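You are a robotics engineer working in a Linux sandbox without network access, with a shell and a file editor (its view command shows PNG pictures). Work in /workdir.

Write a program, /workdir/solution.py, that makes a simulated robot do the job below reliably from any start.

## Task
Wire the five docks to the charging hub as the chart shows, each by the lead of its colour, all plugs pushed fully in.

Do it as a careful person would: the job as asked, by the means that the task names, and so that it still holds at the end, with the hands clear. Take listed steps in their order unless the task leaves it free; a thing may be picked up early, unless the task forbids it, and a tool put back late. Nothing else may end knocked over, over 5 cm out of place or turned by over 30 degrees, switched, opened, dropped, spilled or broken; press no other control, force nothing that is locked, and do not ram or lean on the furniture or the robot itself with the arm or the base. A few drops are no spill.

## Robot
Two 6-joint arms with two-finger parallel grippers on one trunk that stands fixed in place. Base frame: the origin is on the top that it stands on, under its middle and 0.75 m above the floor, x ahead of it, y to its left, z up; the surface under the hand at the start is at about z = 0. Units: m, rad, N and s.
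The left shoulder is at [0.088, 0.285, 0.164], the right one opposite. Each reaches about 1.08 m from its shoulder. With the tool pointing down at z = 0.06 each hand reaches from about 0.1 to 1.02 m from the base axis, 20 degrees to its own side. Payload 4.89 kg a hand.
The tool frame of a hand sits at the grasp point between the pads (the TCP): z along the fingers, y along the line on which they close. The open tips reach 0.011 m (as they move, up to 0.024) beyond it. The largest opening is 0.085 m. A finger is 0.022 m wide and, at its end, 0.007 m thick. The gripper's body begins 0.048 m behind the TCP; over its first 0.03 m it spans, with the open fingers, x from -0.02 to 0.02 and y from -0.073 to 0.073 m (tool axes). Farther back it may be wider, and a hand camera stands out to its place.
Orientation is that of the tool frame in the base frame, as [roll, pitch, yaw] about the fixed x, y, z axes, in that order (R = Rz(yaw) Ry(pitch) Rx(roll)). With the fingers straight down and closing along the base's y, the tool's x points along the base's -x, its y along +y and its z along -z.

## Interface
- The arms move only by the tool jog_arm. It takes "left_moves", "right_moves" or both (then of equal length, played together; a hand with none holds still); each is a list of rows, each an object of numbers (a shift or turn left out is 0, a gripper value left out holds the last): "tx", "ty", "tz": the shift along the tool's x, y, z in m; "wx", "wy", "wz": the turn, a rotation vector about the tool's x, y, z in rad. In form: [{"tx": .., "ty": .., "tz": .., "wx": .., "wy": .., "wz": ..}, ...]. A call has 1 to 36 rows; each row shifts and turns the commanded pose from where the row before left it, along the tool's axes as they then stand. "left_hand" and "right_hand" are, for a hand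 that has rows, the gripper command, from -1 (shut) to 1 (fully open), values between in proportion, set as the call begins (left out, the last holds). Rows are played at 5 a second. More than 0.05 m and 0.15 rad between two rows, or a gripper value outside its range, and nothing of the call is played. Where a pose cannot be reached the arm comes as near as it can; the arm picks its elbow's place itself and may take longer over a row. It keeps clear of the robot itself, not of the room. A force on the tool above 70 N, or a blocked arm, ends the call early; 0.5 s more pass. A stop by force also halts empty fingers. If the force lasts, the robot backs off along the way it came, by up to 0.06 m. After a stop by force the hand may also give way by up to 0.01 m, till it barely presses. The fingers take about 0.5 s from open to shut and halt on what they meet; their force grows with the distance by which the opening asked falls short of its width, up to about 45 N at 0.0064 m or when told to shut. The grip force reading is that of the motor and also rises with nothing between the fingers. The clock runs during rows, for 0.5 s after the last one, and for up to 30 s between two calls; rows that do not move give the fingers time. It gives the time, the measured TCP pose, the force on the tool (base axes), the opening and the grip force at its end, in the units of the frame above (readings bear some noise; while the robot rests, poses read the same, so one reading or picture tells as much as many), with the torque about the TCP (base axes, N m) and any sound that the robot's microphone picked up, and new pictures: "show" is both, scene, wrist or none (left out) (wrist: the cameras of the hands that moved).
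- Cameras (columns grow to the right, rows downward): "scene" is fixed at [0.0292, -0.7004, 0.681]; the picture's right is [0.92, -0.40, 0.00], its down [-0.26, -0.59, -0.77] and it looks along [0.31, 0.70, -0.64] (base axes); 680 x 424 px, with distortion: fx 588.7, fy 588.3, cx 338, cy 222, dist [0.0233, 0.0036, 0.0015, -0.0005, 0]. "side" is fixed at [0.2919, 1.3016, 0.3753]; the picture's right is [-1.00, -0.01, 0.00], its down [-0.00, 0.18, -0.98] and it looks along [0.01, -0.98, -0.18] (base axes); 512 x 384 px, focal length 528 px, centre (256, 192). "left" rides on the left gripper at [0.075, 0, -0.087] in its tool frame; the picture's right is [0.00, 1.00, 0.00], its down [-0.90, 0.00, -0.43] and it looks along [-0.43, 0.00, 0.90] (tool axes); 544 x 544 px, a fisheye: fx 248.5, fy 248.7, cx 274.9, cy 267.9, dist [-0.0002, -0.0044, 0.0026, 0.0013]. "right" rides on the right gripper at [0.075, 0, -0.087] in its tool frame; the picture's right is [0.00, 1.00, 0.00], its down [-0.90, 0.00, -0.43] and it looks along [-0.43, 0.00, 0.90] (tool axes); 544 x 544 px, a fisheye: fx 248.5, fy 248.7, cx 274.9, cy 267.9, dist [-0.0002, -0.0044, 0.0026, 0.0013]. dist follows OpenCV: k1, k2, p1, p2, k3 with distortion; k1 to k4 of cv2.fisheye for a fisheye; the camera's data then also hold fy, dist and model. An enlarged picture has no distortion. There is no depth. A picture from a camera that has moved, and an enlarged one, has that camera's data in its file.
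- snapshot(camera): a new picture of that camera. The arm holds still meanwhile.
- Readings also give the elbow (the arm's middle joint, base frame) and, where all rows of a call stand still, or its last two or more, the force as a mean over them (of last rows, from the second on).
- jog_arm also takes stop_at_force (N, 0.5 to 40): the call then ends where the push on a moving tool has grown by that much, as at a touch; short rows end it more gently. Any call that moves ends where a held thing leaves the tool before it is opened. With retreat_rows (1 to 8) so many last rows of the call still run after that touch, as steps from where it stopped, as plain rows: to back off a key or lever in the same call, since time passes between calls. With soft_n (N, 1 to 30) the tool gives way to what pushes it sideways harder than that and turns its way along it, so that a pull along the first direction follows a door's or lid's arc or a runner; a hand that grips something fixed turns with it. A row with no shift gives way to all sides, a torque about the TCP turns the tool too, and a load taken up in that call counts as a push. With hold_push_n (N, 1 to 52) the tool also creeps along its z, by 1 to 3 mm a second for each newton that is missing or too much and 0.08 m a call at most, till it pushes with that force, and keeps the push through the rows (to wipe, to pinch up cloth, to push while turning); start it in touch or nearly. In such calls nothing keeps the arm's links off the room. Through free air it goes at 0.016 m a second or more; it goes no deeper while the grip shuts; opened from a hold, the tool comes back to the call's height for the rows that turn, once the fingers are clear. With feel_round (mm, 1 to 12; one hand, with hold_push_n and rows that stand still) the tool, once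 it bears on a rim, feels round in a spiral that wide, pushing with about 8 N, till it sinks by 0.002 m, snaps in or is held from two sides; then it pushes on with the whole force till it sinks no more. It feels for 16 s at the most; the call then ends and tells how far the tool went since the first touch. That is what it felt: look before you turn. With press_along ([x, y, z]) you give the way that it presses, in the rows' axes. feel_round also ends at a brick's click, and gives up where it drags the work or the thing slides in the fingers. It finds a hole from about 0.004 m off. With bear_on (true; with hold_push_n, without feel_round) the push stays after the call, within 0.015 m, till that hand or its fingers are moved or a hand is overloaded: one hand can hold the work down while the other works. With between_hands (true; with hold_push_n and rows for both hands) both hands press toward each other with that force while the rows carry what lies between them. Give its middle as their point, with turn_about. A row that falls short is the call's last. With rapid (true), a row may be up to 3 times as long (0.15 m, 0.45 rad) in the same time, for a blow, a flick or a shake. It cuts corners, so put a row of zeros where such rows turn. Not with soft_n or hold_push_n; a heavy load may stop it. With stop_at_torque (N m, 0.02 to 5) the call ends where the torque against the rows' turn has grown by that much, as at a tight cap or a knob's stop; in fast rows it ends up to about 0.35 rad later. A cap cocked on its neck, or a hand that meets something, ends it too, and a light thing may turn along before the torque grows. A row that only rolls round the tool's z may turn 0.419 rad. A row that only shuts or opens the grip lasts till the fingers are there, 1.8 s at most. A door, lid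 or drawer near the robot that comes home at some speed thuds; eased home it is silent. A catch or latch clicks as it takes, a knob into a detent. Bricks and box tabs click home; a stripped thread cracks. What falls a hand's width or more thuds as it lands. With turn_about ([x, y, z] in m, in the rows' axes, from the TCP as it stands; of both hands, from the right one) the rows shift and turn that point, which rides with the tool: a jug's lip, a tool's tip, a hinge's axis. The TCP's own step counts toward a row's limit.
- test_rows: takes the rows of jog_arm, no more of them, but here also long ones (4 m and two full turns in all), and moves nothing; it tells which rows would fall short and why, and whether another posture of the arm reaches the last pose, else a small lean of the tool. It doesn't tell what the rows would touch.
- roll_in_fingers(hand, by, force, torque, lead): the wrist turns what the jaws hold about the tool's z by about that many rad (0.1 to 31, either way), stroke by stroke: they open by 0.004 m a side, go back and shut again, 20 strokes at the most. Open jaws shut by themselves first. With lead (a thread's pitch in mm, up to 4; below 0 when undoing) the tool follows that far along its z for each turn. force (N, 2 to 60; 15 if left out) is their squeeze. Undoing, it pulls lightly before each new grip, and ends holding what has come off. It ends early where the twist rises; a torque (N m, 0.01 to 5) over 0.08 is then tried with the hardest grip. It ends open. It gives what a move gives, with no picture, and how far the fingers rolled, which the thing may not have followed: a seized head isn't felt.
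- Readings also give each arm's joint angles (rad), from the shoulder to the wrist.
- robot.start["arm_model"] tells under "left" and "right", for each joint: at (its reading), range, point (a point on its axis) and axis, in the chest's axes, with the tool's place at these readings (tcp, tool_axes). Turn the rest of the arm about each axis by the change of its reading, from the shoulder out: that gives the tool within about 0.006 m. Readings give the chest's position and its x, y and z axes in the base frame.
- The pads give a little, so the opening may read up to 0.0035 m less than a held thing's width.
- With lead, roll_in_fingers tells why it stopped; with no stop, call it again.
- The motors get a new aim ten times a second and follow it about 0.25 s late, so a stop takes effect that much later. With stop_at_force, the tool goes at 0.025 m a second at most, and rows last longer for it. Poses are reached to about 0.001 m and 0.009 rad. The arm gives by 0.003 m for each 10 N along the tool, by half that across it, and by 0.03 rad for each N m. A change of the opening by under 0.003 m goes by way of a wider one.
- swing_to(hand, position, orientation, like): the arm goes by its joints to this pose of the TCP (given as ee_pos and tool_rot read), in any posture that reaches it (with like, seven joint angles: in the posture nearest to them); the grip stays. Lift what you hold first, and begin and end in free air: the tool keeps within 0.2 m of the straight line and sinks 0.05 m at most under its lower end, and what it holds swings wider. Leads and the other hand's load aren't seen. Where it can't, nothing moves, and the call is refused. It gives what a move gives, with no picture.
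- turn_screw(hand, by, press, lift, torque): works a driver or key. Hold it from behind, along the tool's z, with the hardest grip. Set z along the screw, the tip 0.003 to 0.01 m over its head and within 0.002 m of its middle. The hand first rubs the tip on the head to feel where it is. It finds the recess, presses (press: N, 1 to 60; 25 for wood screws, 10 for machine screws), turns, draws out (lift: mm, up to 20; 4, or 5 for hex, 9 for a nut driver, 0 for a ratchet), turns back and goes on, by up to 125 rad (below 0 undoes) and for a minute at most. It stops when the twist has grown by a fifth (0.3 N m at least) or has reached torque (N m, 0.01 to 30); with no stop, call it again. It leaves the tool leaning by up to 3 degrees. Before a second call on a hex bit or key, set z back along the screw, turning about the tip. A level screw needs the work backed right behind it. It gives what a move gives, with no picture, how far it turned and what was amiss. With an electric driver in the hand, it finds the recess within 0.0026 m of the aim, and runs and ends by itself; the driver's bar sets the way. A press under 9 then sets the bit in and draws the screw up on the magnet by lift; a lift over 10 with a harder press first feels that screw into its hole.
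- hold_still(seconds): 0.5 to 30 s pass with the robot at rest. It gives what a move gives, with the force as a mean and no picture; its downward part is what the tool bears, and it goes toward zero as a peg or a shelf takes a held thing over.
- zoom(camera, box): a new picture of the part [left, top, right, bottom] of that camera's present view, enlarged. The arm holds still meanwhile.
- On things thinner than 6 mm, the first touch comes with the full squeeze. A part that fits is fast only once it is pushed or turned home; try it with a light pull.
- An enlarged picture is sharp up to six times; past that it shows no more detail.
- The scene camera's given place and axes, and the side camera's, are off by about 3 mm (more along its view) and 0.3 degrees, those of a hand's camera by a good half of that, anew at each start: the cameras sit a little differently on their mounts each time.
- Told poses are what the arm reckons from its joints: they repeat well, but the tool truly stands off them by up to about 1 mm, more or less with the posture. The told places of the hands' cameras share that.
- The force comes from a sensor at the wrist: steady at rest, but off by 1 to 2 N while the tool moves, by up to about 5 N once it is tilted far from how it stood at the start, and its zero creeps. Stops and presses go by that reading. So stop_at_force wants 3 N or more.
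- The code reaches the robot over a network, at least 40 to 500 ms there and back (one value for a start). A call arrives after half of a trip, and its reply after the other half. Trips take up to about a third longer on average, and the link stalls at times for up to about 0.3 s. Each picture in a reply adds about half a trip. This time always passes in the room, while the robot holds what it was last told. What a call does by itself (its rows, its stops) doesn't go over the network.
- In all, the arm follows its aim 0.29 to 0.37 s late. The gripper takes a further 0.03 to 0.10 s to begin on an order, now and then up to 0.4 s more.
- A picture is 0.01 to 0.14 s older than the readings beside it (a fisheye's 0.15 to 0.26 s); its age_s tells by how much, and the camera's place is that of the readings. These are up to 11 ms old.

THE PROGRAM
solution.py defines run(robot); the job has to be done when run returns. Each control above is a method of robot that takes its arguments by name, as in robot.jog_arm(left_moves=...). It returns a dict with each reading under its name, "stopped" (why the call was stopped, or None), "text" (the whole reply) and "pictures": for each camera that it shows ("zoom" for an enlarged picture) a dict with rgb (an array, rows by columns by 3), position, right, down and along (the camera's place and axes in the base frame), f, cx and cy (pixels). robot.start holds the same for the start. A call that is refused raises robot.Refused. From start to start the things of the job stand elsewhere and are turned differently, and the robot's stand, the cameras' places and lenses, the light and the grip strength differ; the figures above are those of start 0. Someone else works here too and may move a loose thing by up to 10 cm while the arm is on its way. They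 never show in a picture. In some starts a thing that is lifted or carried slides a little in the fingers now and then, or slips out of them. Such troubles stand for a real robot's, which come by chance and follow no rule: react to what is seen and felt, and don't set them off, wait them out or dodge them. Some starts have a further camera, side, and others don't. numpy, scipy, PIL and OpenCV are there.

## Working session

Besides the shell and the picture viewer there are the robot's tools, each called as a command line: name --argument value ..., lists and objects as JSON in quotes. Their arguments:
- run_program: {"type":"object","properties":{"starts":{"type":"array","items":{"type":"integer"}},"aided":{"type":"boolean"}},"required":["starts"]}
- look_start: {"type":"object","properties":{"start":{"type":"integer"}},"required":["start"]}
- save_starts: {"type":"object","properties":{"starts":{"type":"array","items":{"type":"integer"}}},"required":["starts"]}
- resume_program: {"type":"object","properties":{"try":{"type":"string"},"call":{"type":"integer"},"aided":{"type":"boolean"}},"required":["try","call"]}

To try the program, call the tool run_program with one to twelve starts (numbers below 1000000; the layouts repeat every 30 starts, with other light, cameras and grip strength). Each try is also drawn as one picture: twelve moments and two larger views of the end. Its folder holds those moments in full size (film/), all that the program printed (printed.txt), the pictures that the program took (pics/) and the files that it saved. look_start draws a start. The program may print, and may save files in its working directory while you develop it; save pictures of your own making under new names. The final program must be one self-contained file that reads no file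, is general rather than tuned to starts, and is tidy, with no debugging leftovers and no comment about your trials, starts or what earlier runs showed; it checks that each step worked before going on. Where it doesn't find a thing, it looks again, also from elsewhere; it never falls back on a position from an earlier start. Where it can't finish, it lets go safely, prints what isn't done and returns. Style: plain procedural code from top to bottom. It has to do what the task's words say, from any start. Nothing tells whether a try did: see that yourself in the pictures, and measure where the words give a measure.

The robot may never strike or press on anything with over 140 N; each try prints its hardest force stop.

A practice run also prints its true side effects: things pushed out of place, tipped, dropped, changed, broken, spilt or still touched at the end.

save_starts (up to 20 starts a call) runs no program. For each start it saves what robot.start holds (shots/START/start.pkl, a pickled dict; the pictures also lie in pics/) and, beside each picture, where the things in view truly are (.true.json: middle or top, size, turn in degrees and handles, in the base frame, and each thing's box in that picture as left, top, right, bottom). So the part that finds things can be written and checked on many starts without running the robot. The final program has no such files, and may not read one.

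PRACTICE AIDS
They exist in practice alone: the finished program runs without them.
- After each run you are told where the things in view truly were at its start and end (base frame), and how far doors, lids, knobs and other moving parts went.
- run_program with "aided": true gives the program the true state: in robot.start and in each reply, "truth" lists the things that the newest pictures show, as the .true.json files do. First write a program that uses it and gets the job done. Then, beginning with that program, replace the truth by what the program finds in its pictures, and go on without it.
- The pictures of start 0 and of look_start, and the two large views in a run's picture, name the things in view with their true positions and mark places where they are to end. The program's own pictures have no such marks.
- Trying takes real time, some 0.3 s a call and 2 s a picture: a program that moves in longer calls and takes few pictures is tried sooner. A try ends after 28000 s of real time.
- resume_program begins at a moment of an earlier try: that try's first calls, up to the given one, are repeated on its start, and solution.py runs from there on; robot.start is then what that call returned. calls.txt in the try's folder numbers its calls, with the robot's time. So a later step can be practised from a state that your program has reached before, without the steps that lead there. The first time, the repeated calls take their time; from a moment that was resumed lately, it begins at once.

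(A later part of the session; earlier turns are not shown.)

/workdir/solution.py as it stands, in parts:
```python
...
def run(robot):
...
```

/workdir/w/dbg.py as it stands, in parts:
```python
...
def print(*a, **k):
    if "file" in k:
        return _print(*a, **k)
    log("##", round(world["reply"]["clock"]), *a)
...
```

View /workdir/runs/028_start134/film.png

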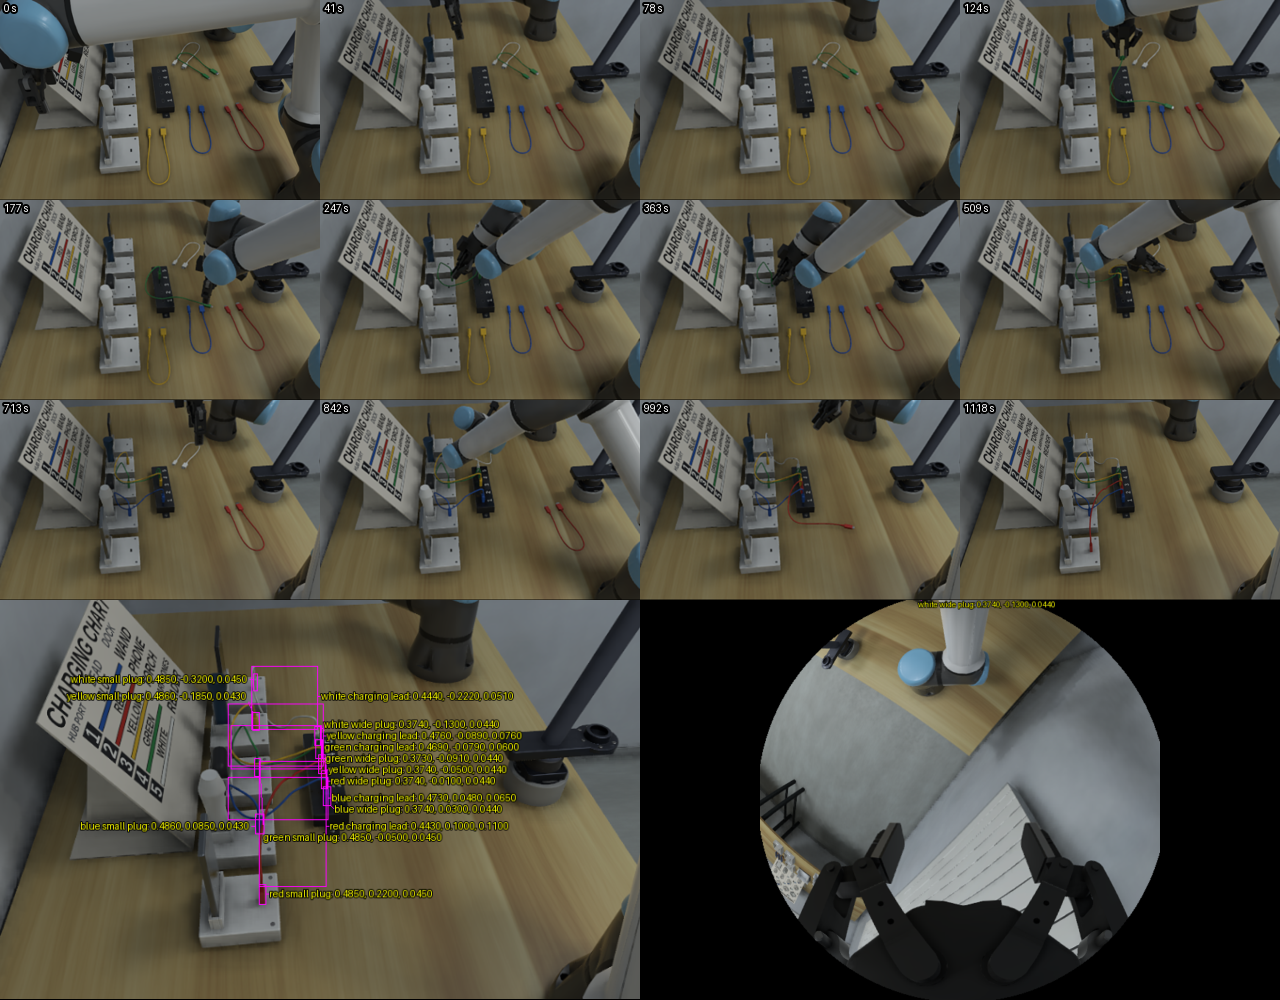

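run_program --starts '[143,147,149,151,162,163]'

```text
start 143: the program ran to its end; ended at 1164 s after 530 calls; force stops 0; side effects: none; picture: runs/029_start143/film.png
truly, at the start (base frame, m): red charging lead middle [0.247, 0.073, 0.002]; red wide plug middle [0.182, -0.01, 0.005], turned 154.0 degrees; red small plug middle [0.222, -0.028, 0.004], turned 154.0 degrees; blue charging lead middle [0.332, 0.205, 0.002]; blue wide plug middle [0.311, 0.102, 0.005], turned -179.0 degrees; blue small plug middle [0.355, 0.102, 0.006], turned -179.0 degrees; green charging lead middle [0.186, -0.319, 0.002]; green wide plug middle [0.113, -0.243, 0.005], turned 32.0 degrees; green small plug middle [0.151, -0.221, 0.004], turned 32.0 degrees; yellow charging lead middle [0.423, 0.199, 0.002]; yellow wide plug middle [0.395, 0.098, 0.005], turned 176.0 degrees; yellow small plug middle [0.438, 0.095, 0.006], turned 176.0 degrees; white charging lead middle [0.306, -0.406, 0.002]; white wide plug middle [0.341, -0.307, 0.005], turned -31.0 degrees; white small plug middle [0.378, -0.331, 0.004], turned -31.0 degrees; docked torch middle [0.548, -0.235, 0.088], turned -90.0 degrees
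truly, at the end (base frame, m): red charging lead middle [0.436, 0.054, 0.108]; red wide plug middle [0.374, -0.06, 0.044], turned 91.0 degrees; red small plug middle [0.486, 0.17, 0.045], turned -90.0 degrees; blue charging lead middle [0.464, -0.018, 0.063]; blue wide plug middle [0.374, -0.02, 0.044], turned 91.0 degrees; blue small plug middle [0.486, 0.035, 0.043], turned 106.0 degrees; green charging lead middle [0.427, -0.125, 0.062]; green wide plug middle [0.374, -0.14, 0.044], turned 91.0 degrees; green small plug middle [0.486, -0.1, 0.045], turned 90.0 degrees; yellow charging lead middle [0.477, -0.139, 0.079]; yellow wide plug middle [0.374, -0.1, 0.044], turned 91.0 degrees; yellow small plug middle [0.486, -0.235, 0.043], turned 85.0 degrees; white charging lead middle [0.437, -0.281, 0.125]; white wide plug middle [0.375, -0.18, 0.044], turned 90.0 degrees; white small plug middle [0.486, -0.37, 0.045], turned -88.0 degrees
yellow lead, hub end: the lead slipped in the fingers
the white plug does not stand well in the dock
the white plug does not stand well in the dock

start 147: the program ran to its end; ended at 1007 s after 375 calls; force stops 0; side effects: none; picture: runs/029_start147/film.png
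truly, at the start (base frame, m): red charging lead middle [0.049, 0.205, 0.002]; red wide plug middle [0.081, 0.099, 0.005], turned -162.0 degrees; red small plug middle [0.11, 0.131, 0.004], turned -155.0 degrees; blue charging lead middle [0.154, 0.186, 0.002]; blue wide plug middle [0.183, 0.085, 0.005], turned -155.0 degrees; blue small plug middle [0.221, 0.105, 0.006], turned -152.0 degrees; green charging lead middle [0.258, -0.232, 0.002]; green wide plug middle [0.203, -0.142, 0.005], turned 19.0 degrees; green small plug middle [0.245, -0.129, 0.004], turned 19.0 degrees; yellow charging lead middle [0.362, 0.287, 0.002]; yellow wide plug middle [0.338, 0.185, 0.005], turned 179.0 degrees; yellow small plug middle [0.382, 0.184, 0.006], turned 179.0 degrees; white charging lead middle [0.339, -0.336, 0.002]; white wide plug middle [0.316, -0.233, 0.005], turned 0.0 degrees; white small plug middle [0.36, -0.234, 0.004], turned 0.0 degrees; docked torch middle [0.498, -0.135, 0.088], turned -90.0 degrees
truly, at the end (base frame, m): red charging lead middle [0.396, 0.148, 0.108]; red wide plug middle [0.324, 0.04, 0.044], turned 90.0 degrees; red small plug middle [0.436, 0.27, 0.045], turned -90.0 degrees; blue charging lead middle [0.413, 0.079, 0.064]; blue wide plug middle [0.324, 0.08, 0.044], turned 91.0 degrees; blue small plug middle [0.436, 0.135, 0.043], turned 85.0 degrees; green charging lead middle [0.362, -0.032, 0.055]; green wide plug middle [0.324, -0.04, 0.044], turned 90.0 degrees; green small plug middle [0.436, 0.0, 0.045], turned -91.0 degrees; yellow charging lead middle [0.427, -0.038, 0.074]; yellow wide plug middle [0.324, 0.0, 0.044], turned 91.0 degrees; yellow small plug middle [0.436, -0.135, 0.043], turned 116.0 degrees;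 white charging lead middle [0.398, -0.172, 0.118]; white wide plug middle [0.324, -0.08, 0.044], turned 90.0 degrees; white small plug middle [0.436, -0.27, 0.045], turned -89.0 degrees

start 149: the program ran to its end; ended at 1338 s after 583 calls; force stops 0; side effects: none; picture: runs/029_start149/film.png
truly, at the start (base frame, m): red charging lead middle [0.268, 0.119, 0.002]; red wide plug middle [0.222, 0.039, 0.005], turned 142.0 degrees; red small plug middle [0.257, 0.012, 0.004], turned 142.0 degrees; blue charging lead middle [0.327, 0.249, 0.002]; blue wide plug middle [0.305, 0.146, 0.005], turned -180.0 degrees; blue small plug middle [0.349, 0.146, 0.006], turned 180.0 degrees; green charging lead middle [0.35, -0.434, 0.002]; green wide plug middle [0.333, -0.331, 0.005], turned -3.0 degrees; green small plug middle [0.377, -0.334, 0.004], turned -3.0 degrees; yellow charging lead middle [0.417, 0.272, 0.002]; yellow wide plug middle [0.39, 0.171, 0.005], turned 177.0 degrees; yellow small plug middle [0.434, 0.168, 0.006], turned 177.0 degrees; white charging lead middle [0.188, -0.232, 0.002]; white wide plug middle [0.191, -0.127, 0.005], turned -14.0 degrees; white small plug middle [0.233, -0.139, 0.004], turned -14.0 degrees; docked torch middle [0.548, -0.185, 0.088], turned -90.0 degrees
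truly, at the end (base frame, m): red charging lead middle [0.412, 0.108, 0.068]; red wide plug middle [0.374, -0.01, 0.044], turned 89.0 degrees; red small plug middle [0.486, 0.22, 0.045], turned 90.0 degrees; blue charging lead middle [0.471, 0.048, 0.066]; blue wide plug middle [0.374, 0.03, 0.044], turned 90.0 degrees; blue small plug middle [0.486, 0.085, 0.043], turned 118.0 degrees; green charging lead middle [0.469, -0.109, 0.068]; green wide plug middle [0.373, -0.09, 0.044], turned 90.0 degrees; green small plug middle [0.486, -0.05, 0.045], turned 88.0 degrees; yellow charging lead middle [0.441, -0.087, 0.053]; yellow wide plug middle [0.374, -0.05, 0.044], turned 90.0 degrees; yellow small plug middle [0.486, -0.185, 0.043], turned -103.0 degrees; white charging lead middle [0.472, -0.205, 0.084]; white wide plug middle [0.374, -0.13, 0.044], turned 90.0 degrees; white small plug middle [0.486, -0.32, 0.045], turned -88.0 degrees
the yellow plug does not stand well in the hub
the green plug does not stand well in the hub

start 151: the program ran to its end; ended at 1019 s after 407 calls; force stops 0; side effects: none; picture: runs/029_start151/film.png
truly, at the start (base frame, m): red charging lead middle [0.312, 0.207, 0.002]; red wide plug middle [0.238, 0.133, 0.005], turned 147.0 degrees; red small plug middle [0.275, 0.11, 0.004], turned 147.0 degrees; blue charging lead middle [0.182, 0.113, 0.002]; blue wide plug middle [0.191, 0.008, 0.005], turned -163.0 degrees; blue small plug middle [0.233, 0.02, 0.006], turned -163.0 degrees; green charging lead middle [0.223, -0.411, 0.002]; green wide plug middle [0.177, -0.317, 0.005], turned 14.0 degrees; green small plug middle [0.22, -0.307, 0.004], turned 14.0 degrees; yellow charging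 lead middle [0.428, 0.173, 0.002]; yellow wide plug middle [0.39, 0.076, 0.005], turned 168.0 degrees; yellow small plug middle [0.433, 0.066, 0.006], turned 168.0 degrees; white charging lead middle [0.296, -0.341, 0.002]; white wide plug middle [0.262, -0.241, 0.005], turned 7.0 degrees; white small plug middle [0.306, -0.237, 0.004], turned 7.0 degrees; docked phone middle [0.548, 0.17, 0.105], turned -90.0 degrees
truly, at the end (base frame, m): red charging lead middle [0.445, 0.049, 0.109]; red wide plug middle [0.374, -0.06, 0.044], turned 90.0 degrees; red small plug middle [0.485, 0.17, 0.045], turned -91.0 degrees; blue charging lead middle [0.464, -0.018, 0.064]; blue wide plug middle [0.374, -0.02, 0.044], turned 90.0 degrees; blue small plug middle [0.486, 0.035, 0.043], turned 84.0 degrees; green charging lead middle [0.443, -0.146, 0.062]; green wide plug middle [0.374, -0.14, 0.044], turned 88.0 degrees; green small plug middle [0.486, -0.1, 0.045], turned 91.0 degrees; yellow charging lead middle [0.476, -0.138, 0.076]; yellow wide plug middle [0.374, -0.1, 0.044], turned 90.0 degrees; yellow small plug middle [0.486, -0.235, 0.043], turned 88.0 degrees; white charging lead middle [0.455, -0.27, 0.117]; white wide plug middle [0.374, -0.18, 0.044], turned 90.0 degrees; white small plug middle [0.486, -0.37, 0.045], turned -91.0 degrees

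start 162: the program ran to its end; ended at 1408 s after 534 calls; force stops 0; side effects: none; picture: runs/029_start162/film.png
truly, at the start (base frame, m): red charging lead middle [0.1, 0.241, 0.004]; red wide plug middle [0.078, 0.136, 0.005], turned -16.0 degrees; red small plug middle [0.107, 0.153, 0.004], turned 14.0 degrees; blue charging lead middle [0.191, 0.227, 0.002]; blue wide plug middle [0.176, 0.127, 0.005], turned -178.0 degrees; blue small plug middle [0.214, 0.123, 0.006], turned -179.0 degrees; green charging lead middle [0.206, -0.314, 0.002]; green wide plug middle [0.155, -0.222, 0.005], turned 17.0 degrees; green small plug middle [0.197, -0.211, 0.004], turned 17.0 degrees; yellow charging lead middle [0.272, 0.283, 0.002]; yellow wide plug middle [0.299, 0.181, 0.005], turned -153.0 degrees; yellow small plug middle [0.338, 0.201, 0.006], turned -153.0 degrees; white charging lead middle [0.333, -0.289, 0.002]; white wide plug middle [0.31, -0.186, 0.005], turned 1.0 degrees; white small plug middle [0.354, -0.187, 0.004], turned 1.0 degrees; charging chart middle [0.662, -0.084, 0.133], turned -89.0 degrees
truly, at the end (base frame, m): red charging lead middle [0.415, 0.14, 0.088]; red wide plug middle [0.324, 0.04, 0.044], turned -92.0 degrees; red small plug middle [0.436, 0.27, 0.045], turned -89.0 degrees; blue charging lead middle [0.412, 0.079, 0.064]; blue wide plug middle [0.324, 0.08, 0.044], turned 89.0 degrees; blue small plug middle [0.436, 0.135, 0.043], turned 92.0 degrees; green charging lead middle [0.425, -0.043, 0.055]; green wide plug middle [0.324, -0.04, 0.044], turned 90.0 degrees; green small plug middle [0.436, 0.0, 0.045], turned -91.0 degrees; yellow charging lead middle [0.427, -0.036, 0.078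]; yellow wide plug middle [0.324, 0.0, 0.044], turned 90.0 degrees; yellow small plug middle [0.436, -0.135, 0.043], turned 130.0 degrees; white charging lead middle [0.421, -0.154, 0.095]; white wide plug middle [0.324, -0.08, 0.044], turned 90.0 degrees; white small plug middle [0.435, -0.27, 0.045], turned -90.0 degrees
red lead, dock end: the plug sits askew, 15 mm wide
red lead, dock end: the plug sits askew, 15 mm wide

start 163: the program ran to its end; ended at 1067 s after 422 calls; force stops 0; side effects: none; picture: runs/029_start163/film.png
truly, at the start (base frame, m): red charging lead middle [0.081, 0.182, 0.002]; red wide plug middle [0.116, 0.083, 0.005], turned -149.0 degrees; red small plug middle [0.153, 0.107, 0.004], turned -149.0 degrees; blue charging lead middle [0.201, 0.185, 0.002]; blue wide plug middle [0.208, 0.08, 0.005], turned -164.0 degrees; blue small plug middle [0.25, 0.092, 0.006], turned -164.0 degrees; green charging lead middle [0.196, -0.339, 0.002]; green wide plug middle [0.165, -0.238, 0.005], turned 5.0 degrees; green small plug middle [0.209, -0.236, 0.004], turned 5.0 degrees; yellow charging lead middle [0.351, 0.297, 0.002]; yellow wide plug middle [0.331, 0.193, 0.005], turned -178.0 degrees; yellow small plug middle [0.375, 0.194, 0.006], turned -179.0 degrees; white charging lead middle [0.346, -0.304, 0.002]; white wide plug middle [0.311, -0.205, 0.005], turned 7.0 degrees; white small plug middle [0.355, -0.2, 0.004], turned 8.0 degrees; docked torch middle [0.498, -0.135, 0.088], turned -90.0 degrees
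truly, at the end (base frame, m): red charging lead middle [0.395, 0.149, 0.108]; red wide plug middle [0.324, 0.04, 0.044], turned 89.0 degrees; red small plug middle [0.436, 0.27, 0.045], turned -92.0 degrees; blue charging lead middle [0.412, 0.08, 0.064]; blue wide plug middle [0.324, 0.08, 0.044], turned 89.0 degrees; blue small plug middle [0.436, 0.135, 0.043], turned 90.0 degrees; green charging lead middle [0.364, -0.031, 0.055]; green wide plug middle [0.323, -0.04, 0.044], turned 90.0 degrees; green small plug middle [0.436, 0.0, 0.045], turned -91.0 degrees; yellow charging lead middle [0.426, -0.04, 0.077]; yellow wide plug middle [0.323, 0.0, 0.044], turned 90.0 degrees; yellow small plug middle [0.436, -0.135, 0.043], turned 83.0 degrees; white charging lead middle [0.396, -0.173, 0.119]; white wide plug middle [0.324, -0.08, 0.044], turned 89.0 degrees; white small plug middle [0.436, -0.27, 0.045], turned -90.0 degrees
the white plug does not stand well in the dock
```

```bash
cd /workdir && cmp solution.py w/clean_028.py && cmp solution.py runs/029_start149/solution.py && echo same; for s in 143 149 163; do echo == $s; grep -c . runs/029_start$s/calls.txt; grep -n -i "pop\|thud\|left the tool\|slip" runs/029_start$s/calls.txt | cut -c1-220 | head -5; done; head -3 runs/029_start149/calls.txt | cut -c1-250
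```

```text
same
== 143
530
== 149
583
== 163
422
1 6.4 s jog_arm
2 9.1 s jog_arm
3 9.4 s snapshot
```

View /workdir/runs/029_start149/film.png

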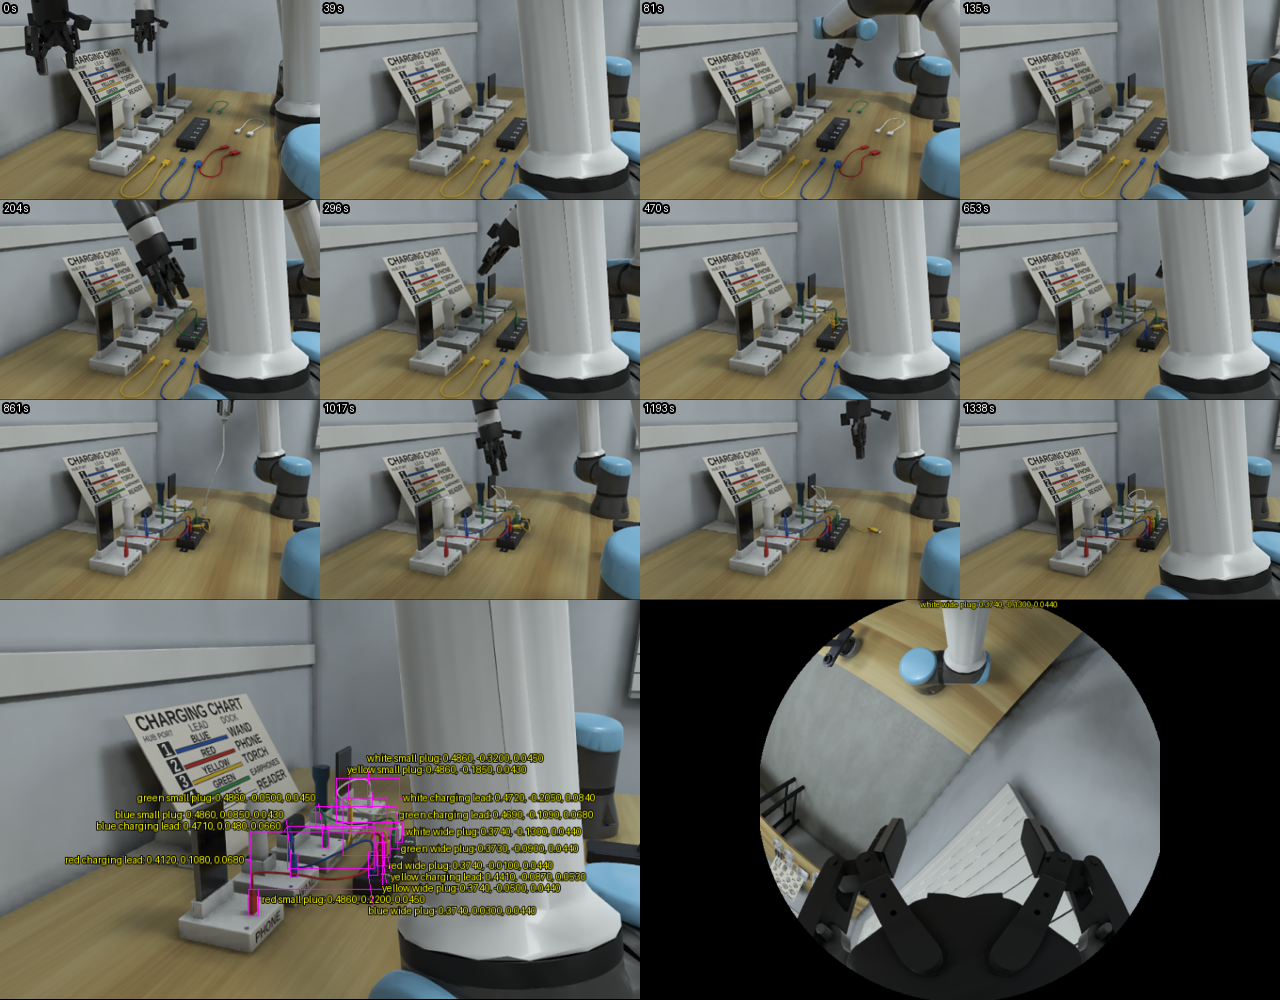

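run_program --starts '[154,157,165,170,174,176]'

```text
start 154: the program ran to its end; ended at 886 s after 375 calls; force stops 0; side effects: none; picture: runs/030_start154/film.png
truly, at the start (base frame, m): red charging lead middle [0.021, 0.159, 0.002]; red wide plug middle [0.068, 0.065, 0.005], turned -141.0 degrees; red small plug middle [0.102, 0.093, 0.004], turned -141.0 degrees; blue charging lead middle [0.178, 0.216, 0.002]; blue wide plug middle [0.201, 0.113, 0.005], turned -155.0 degrees; blue small plug middle [0.241, 0.132, 0.006], turned -155.0 degrees; green charging lead middle [0.146, -0.183, 0.002]; green wide plug middle [0.148, -0.078, 0.005], turned -13.0 degrees; green small plug middle [0.191, -0.089, 0.004], turned -13.0 degrees; yellow charging lead middle [0.337, 0.286, 0.002]; yellow wide plug middle [0.337, 0.181, 0.005], turned -168.0 degrees; yellow small plug middle [0.38, 0.19, 0.006], turned -168.0 degrees; white charging lead middle [0.245, -0.28, 0.002]; white wide plug middle [0.228, -0.176, 0.005], turned -3.0 degrees; white small plug middle [0.272, -0.18, 0.004], turned -3.0 degrees; docked torch middle [0.498, -0.135, 0.088], turned -90.0 degrees
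truly, at the end (base frame, m): red charging lead middle [0.363, 0.158, 0.067]; red wide plug middle [0.324, 0.04, 0.044], turned 90.0 degrees; red small plug middle [0.436, 0.27, 0.045], turned 89.0 degrees; blue charging lead middle [0.404, 0.074, 0.064]; blue wide plug middle [0.324, 0.08, 0.044], turned 89.0 degrees; blue small plug middle [0.436, 0.135, 0.043], turned 98.0 degrees; green charging lead middle [0.357, -0.021, 0.052]; green wide plug middle [0.324, -0.04, 0.044], turned 91.0 degrees; green small plug middle [0.436, 0.0, 0.045], turned -91.0 degrees; yellow charging lead middle [0.427, -0.04, 0.078]; yellow wide plug middle [0.324, 0.0, 0.044], turned 89.0 degrees; yellow small plug middle [0.435, -0.135, 0.043], turned 82.0 degrees; white charging lead middle [0.393, -0.175, 0.119]; white wide plug middle [0.324, -0.08, 0.044], turned 91.0 degrees; white small plug middle [0.436, -0.27, 0.045], turned -91.0 degrees

start 157: the program ran to its end; ended at 987 s after 423 calls; force stops 0; side effects: none; picture: runs/030_start157/film.png
truly, at the start (base frame, m): red charging lead middle [0.053, 0.166, 0.002]; red wide plug middle [0.091, 0.068, 0.005], turned -147.0 degrees; red small plug middle [0.127, 0.093, 0.004], turned -147.0 degrees; blue charging lead middle [0.138, 0.115, 0.003]; blue wide plug middle [0.17, 0.017, 0.005], turned -151.0 degrees; blue small plug middle [0.208, 0.038, 0.006], turned -151.0 degrees; green charging lead middle [0.222, -0.286, 0.002]; green wide plug middle [0.2, -0.183, 0.005], turned 0.0 degrees; green small plug middle [0.244, -0.184, 0.004], turned 0.0 degrees; yellow charging lead middle [0.334, 0.273, 0.002]; yellow wide plug middle [0.318, 0.169, 0.005], turned -177.0 degrees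; yellow small plug middle [0.362, 0.172, 0.006], turned -177.0 degrees; white charging lead middle [0.283, -0.375, 0.002]; white wide plug middle [0.261, -0.273, 0.005], turned 0.0 degrees; white small plug middle [0.305, -0.274, 0.004], turned 0.0 degrees; docked phone middle [0.498, 0.22, 0.105], turned -90.0 degrees
truly, at the end (base frame, m): red charging lead middle [0.388, 0.102, 0.108]; red wide plug middle [0.324, -0.01, 0.044], turned 90.0 degrees; red small plug middle [0.436, 0.22, 0.045], turned -90.0 degrees; blue charging lead middle [0.423, 0.029, 0.109]; blue wide plug middle [0.324, 0.03, 0.044], turned 90.0 degrees; blue small plug middle [0.436, 0.085, 0.043], turned -120.0 degrees; green charging lead middle [0.357, -0.071, 0.053]; green wide plug middle [0.324, -0.09, 0.044], turned 91.0 degrees; green small plug middle [0.436, -0.05, 0.045], turned -90.0 degrees; yellow charging lead middle [0.426, -0.088, 0.075]; yellow wide plug middle [0.323, -0.05, 0.044], turned 90.0 degrees; yellow small plug middle [0.436, -0.185, 0.043], turned 115.0 degrees; white charging lead middle [0.413, -0.212, 0.071]; white wide plug middle [0.324, -0.13, 0.044], turned 91.0 degrees; white small plug middle [0.436, -0.32, 0.045], turned 92.0 degrees
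blue lead, dock end: the fingers came down on something

start 165: the program ran to its end; ended at 1019 s after 440 calls; force stops 0; side effects: none; picture: runs/030_start165/film.png
truly, at the start (base frame, m): red charging lead middle [0.068, 0.217, 0.002]; red wide plug middle [0.02, 0.124, 0.005], turned 165.0 degrees; red small plug middle [0.062, 0.113, 0.004], turned 165.0 degrees; blue charging lead middle [0.138, 0.182, 0.002]; blue wide plug middle [0.126, 0.078, 0.005], turned -174.0 degrees; blue small plug middle [0.17, 0.082, 0.006], turned -174.0 degrees; green charging lead middle [0.226, -0.229, 0.002]; green wide plug middle [0.178, -0.136, 0.005], turned 15.0 degrees; green small plug middle [0.221, -0.126, 0.004], turned 15.0 degrees; yellow charging lead middle [0.283, 0.289, 0.002]; yellow wide plug middle [0.249, 0.19, 0.005], turned 173.0 degrees; yellow small plug middle [0.293, 0.184, 0.006], turned 173.0 degrees; white charging lead middle [0.151, -0.225, 0.002]; white wide plug middle [0.091, -0.139, 0.005], turned 23.0 degrees; white small plug middle [0.132, -0.123, 0.004], turned 23.0 degrees; docked torch middle [0.448, -0.135, 0.088], turned -90.0 degrees
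truly, at the end (base frame, m): red charging lead middle [0.337, 0.153, 0.106]; red wide plug middle [0.273, 0.04, 0.044], turned 90.0 degrees; red small plug middle [0.386, 0.27, 0.045], turned -91.0 degrees; blue charging lead middle [0.374, 0.097, 0.066]; blue wide plug middle [0.274, 0.08, 0.044], turned 91.0 degrees; blue small plug middle [0.386, 0.135, 0.043], turned 120.0 degrees; green charging lead middle [0.354, -0.051, 0.072]; green wide plug middle [0.274, -0.04, 0.044], turned 90.0 degrees; green small plug middle [0.386, 0.0, 0.045], turned 89.0 degrees; yellow charging lead middle [0.382, -0.042, 0.083]; yellow wide plug middle [0.275, 0.0, 0.044], turned 90.0 degrees; yellow small plug middle [0.386, -0.135, 0.043], turned 116.0 degrees; white charging lead middle [0.335, -0.18, 0.119]; white wide plug middle [0.274, -0.08, 0.044], turned 90.0 degrees; white small plug middle [0.386, -0.27, 0.045], turned -89.0 degrees
the yellow plug does not stand well in the hub

start 170: the program ran to its end; ended at 931 s after 392 calls; force stops 0; side effects: none; picture: runs/030_start170/film.png
truly, at the start (base frame, m): red charging lead middle [0.063, 0.135, 0.002]; red wide plug middle [0.096, 0.036, 0.005], turned -150.0 degrees; red small plug middle [0.134, 0.059, 0.004], turned -150.0 degrees; blue charging lead middle [0.223, 0.158, 0.002]; blue wide plug middle [0.201, 0.055, 0.005], turned 180.0 degrees; blue small plug middle [0.245, 0.055, 0.006], turned 180.0 degrees; green charging lead middle [0.075, -0.224, 0.002]; green wide plug middle [0.098, -0.122, 0.005], turned -25.0 degrees; green small plug middle [0.138, -0.142, 0.004], turned -25.0 degrees; yellow charging lead middle [0.412, 0.246, 0.002]; yellow wide plug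 middle [0.375, 0.147, 0.005], turned 171.0 degrees; yellow small plug middle [0.419, 0.141, 0.006], turned 171.0 degrees; white charging lead middle [0.377, -0.327, 0.002]; white wide plug middle [0.312, -0.244, 0.005], turned 26.0 degrees; white small plug middle [0.353, -0.226, 0.004], turned 26.0 degrees; docked reader middle [0.548, -0.32, 0.093], turned -90.0 degrees
truly, at the end (base frame, m): red charging lead middle [0.443, 0.1, 0.109]; red wide plug middle [0.374, -0.01, 0.044], turned 90.0 degrees; red small plug middle [0.486, 0.22, 0.045], turned -90.0 degrees; blue charging lead middle [0.463, 0.03, 0.064]; blue wide plug middle [0.374, 0.03, 0.044], turned 90.0 degrees; blue small plug middle [0.486, 0.085, 0.043], turned 88.0 degrees; green charging lead middle [0.429, -0.066, 0.059]; green wide plug middle [0.374, -0.09, 0.044], turned 90.0 degrees; green small plug middle [0.485, -0.05, 0.045], turned 89.0 degrees; yellow charging lead middle [0.48, -0.096, 0.089]; yellow wide plug middle [0.374, -0.05, 0.044], turned 91.0 degrees; yellow small plug middle [0.486, -0.185, 0.043], turned 129.0 degrees; white charging lead middle [0.448, -0.222, 0.118]; white wide plug middle [0.374, -0.13, 0.044], turned 90.0 degrees; white small plug middle [0.486, -0.32, 0.045], turned -90.0 degrees

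start 174: the program ran to its end; ended at 966 s after 405 calls; force stops 0; side effects: none; picture: runs/030_start174/film.png
truly, at the start (base frame, m): red charging lead middle [0.096, 0.129, 0.002]; red wide plug middle [0.091, 0.023, 0.005], turned -170.0 degrees; red small plug middle [0.134, 0.032, 0.004], turned -171.0 degrees; blue charging lead middle [0.251, 0.122, 0.002]; blue wide plug middle [0.186, 0.039, 0.005], turned 154.0 degrees; blue small plug middle [0.225, 0.019, 0.006], turned 154.0 degrees; green charging lead middle [0.239, -0.312, 0.002]; green wide plug middle [0.204, -0.212, 0.005], turned 7.0 degrees; green small plug middle [0.248, -0.208, 0.004], turned 7.0 degrees; yellow charging lead middle [0.431, 0.231, 0.002]; yellow wide plug middle [0.398, 0.133, 0.005], turned 168.0 degrees; yellow small plug middle [0.441, 0.124, 0.006], turned 168.0 degrees; white charging lead middle [0.351, -0.388, 0.002]; white wide plug middle [0.353, -0.283, 0.005], turned -13.0 degrees; white small plug middle [0.395, -0.294, 0.004], turned -13.0 degrees; docked phone middle [0.548, 0.22, 0.105], turned -90.0 degrees
truly, at the end (base frame, m): red charging lead middle [0.444, 0.1, 0.111]; red wide plug middle [0.373, -0.01, 0.044], turned 90.0 degrees; red small plug middle [0.486, 0.22, 0.045], turned -91.0 degrees; blue charging lead middle [0.472, 0.051, 0.066]; blue wide plug middle [0.374, 0.03, 0.044], turned 91.0 degrees; blue small plug middle [0.486, 0.085, 0.043], turned 149.0 degrees; green charging lead middle [0.432, -0.073, 0.059]; green wide plug middle [0.374, -0.09, 0.044], turned 89.0 degrees; green small plug middle [0.486, -0.05, 0.045], turned 91.0 degrees; yellow charging lead middle [0.442, -0.114, 0.06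]; yellow wide plug middle [0.373, -0.05, 0.044], turned 89.0 degrees; yellow small plug middle [0.485, -0.185, 0.043], turned 148.0 degrees; white charging lead middle [0.445, -0.223, 0.119]; white wide plug middle [0.374, -0.13, 0.044], turned 89.0 degrees; white small plug middle [0.485, -0.32, 0.045], turned -91.0 degrees

start 176: the program ran to its end; ended at 1007 s after 394 calls; force stops 0; side effects: none; picture: runs/030_start176/film.png
truly, at the start (base frame, m): red charging lead middle [0.066, 0.117, 0.002]; red wide plug middle [0.095, 0.016, 0.005], turned -152.0 degrees; red small plug middle [0.133, 0.038, 0.004], turned -152.0 degrees; blue charging lead middle [0.242, 0.107, 0.002]; blue wide plug middle [0.193, 0.014, 0.005], turned 165.0 degrees; blue small plug middle [0.236, 0.002, 0.006], turned 165.0 degrees; green charging lead middle [0.159, -0.265, 0.002]; green wide plug middle [0.102, -0.176, 0.005], turned 20.0 degrees; green small plug middle [0.144, -0.162, 0.004], turned 20.0 degrees; yellow charging lead middle [0.367, 0.217, 0.002]; yellow wide plug middle [0.323, 0.122, 0.005], turned 167.0 degrees; yellow small plug middle [0.365, 0.112, 0.006], turned 167.0 degrees; white charging lead middle [0.28, -0.395, 0.002]; white wide plug middle [0.311, -0.294, 0.005], turned -29.0 degrees; white small plug middle [0.349, -0.317, 0.004], turned -29.0 degrees; docked wand middle [0.498, 0.035, 0.093], turned -90.0 degrees
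truly, at the end (base frame, m): red charging lead middle [0.388, 0.053, 0.108]; red wide plug middle [0.324, -0.06, 0.044], turned 90.0 degrees; red small plug middle [0.436, 0.17, 0.045], turned -91.0 degrees; blue charging lead middle [0.424, -0.003, 0.065]; blue wide plug middle [0.324, -0.02, 0.044], turned 91.0 degrees; blue small plug middle [0.436, 0.035, 0.043], turned 117.0 degrees; green charging lead middle [0.38, -0.126, 0.06]; green wide plug middle [0.323, -0.14, 0.044], turned 90.0 degrees; green small plug middle [0.436, -0.1, 0.045], turned 90.0 degrees; yellow charging lead middle [0.426, -0.139, 0.075]; yellow wide plug middle [0.324, -0.1, 0.044], turned 89.0 degrees; yellow small plug middle [0.436, -0.235, 0.043], turned 82.0 degrees; white charging lead middle [0.413, -0.263, 0.065]; white wide plug middle [0.324, -0.18, 0.044], turned 89.0 degrees; white small plug middle [0.436, -0.37, 0.045], turned 89.0 degrees
```

```bash
cd /workdir && cmp solution.py runs/030_start176/solution.py && echo "same as tried"; grep -n "^import\|^from\|open(\|pickle\|json\|imwrite\|\.save\|np\.load\|truth\|sleep\|os\.\|sys\." solution.py; echo ---; grep -n "print(" solution.py | cut -c1-140; echo ---; grep -n "#" solution.py | cut -c1-140; echo ---; python3 - <<'E'
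import ast
t=ast.parse(open('solution.py').read())
import re
for n in ast.walk(t):
    if isinstance(n,(ast.FunctionDef,ast.Module,ast.ClassDef)):
        d=ast.get_docstring(n)
        if d and re.search(r'trial|tries|earlier|start|run[s ]|showed|found that|debug|test',d,re.I): print(getattr(n,'name','module'),':',d[:200].replace('\n',' '))
E
cat runs/0{28,29,30}_start*/printed.txt | sort | uniq -c
```

```text
same as tried
10:from itertools import islice, product
12:import cv2
13:import numpy as np
14:from scipy import ndimage
15:from scipy.optimize import least_squares, linear_sum_assignment
16:from scipy.spatial.transform import Rotation
---
945:                print(trouble)
1379:            print(trouble)
1657:            print(f"the {lead['colour']} plug does not stand well in the {end}")
1663:                print(trouble)
1721:                print(f"no loose {lead['colour']} plug is to be seen")
1731:            print(f"{lead['colour']} lead, {end} end: {trouble}")
1744:            print(trouble)
1759:            print(trouble)
1763:        print("not done: no lead is plugged in")
1765:        print(f"not done: the {lead['colour']} lead is not plugged into the {end}")
1767:        print(f"in doubt: the {lead['colour']} plug may not be fully in the {end}")
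---
23:# Sizes of the parts.
53:# ---------------------------------------------------------------- geometry and clearance
256:# ---------------------------------------------------------------- moving
382:# ---------------------------------------------------------------- cameras
466:# ---------------------------------------------------------------- the hub and the docks
591:# ---------------------------------------------------------------- the chart
681:# ---------------------------------------------------------------- seeing plugs
683:# Logarithmic colour against the table's wood: red over green, blue over green, brightness.
689:# Places in a plug's middle plane: ahead of its body's front face, and across.
925:# ---------------------------------------------------------------- the survey
927:# Boxes in the station's frame that the arms keep out of: hub, docks, docked things, the leaning chart.
1018:# ---------------------------------------------------------------- finding a lead's plugs
1109:# ---------------------------------------------------------------- grips
1215:# ---------------------------------------------------------------- taking up and laying down
1383:# ---------------------------------------------------------------- plugging in
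1601:# ---------------------------------------------------------------- checking the seated plugs
1669:# ---------------------------------------------------------------- the job
---
find_path : Poses from start to goal: up to at least the height, across, and down. None if there is no way.
call : Runs a control of the robot and notes its readings and sounds.
fit_plug : Fits a plug's outline to the views. Its lie is [x, y, z of its front face, roll, slope, yaw].  Only the free entries of the lie change. Returns the lie and the share of the outline that is amiss.
      1 blue lead, dock end: the fingers came down on something
      1 green lead, dock end: the fingers came down on something
      1 green lead, dock end: the plug did not go in
      2 red lead, dock end: the plug sits askew, 15 mm wide
      1 the green plug does not stand well in the hub
      3 the white plug does not stand well in the dock
      2 the yellow plug does not stand well in the hub
      1 yellow lead, hub end: the lead slipped in the fingers
```

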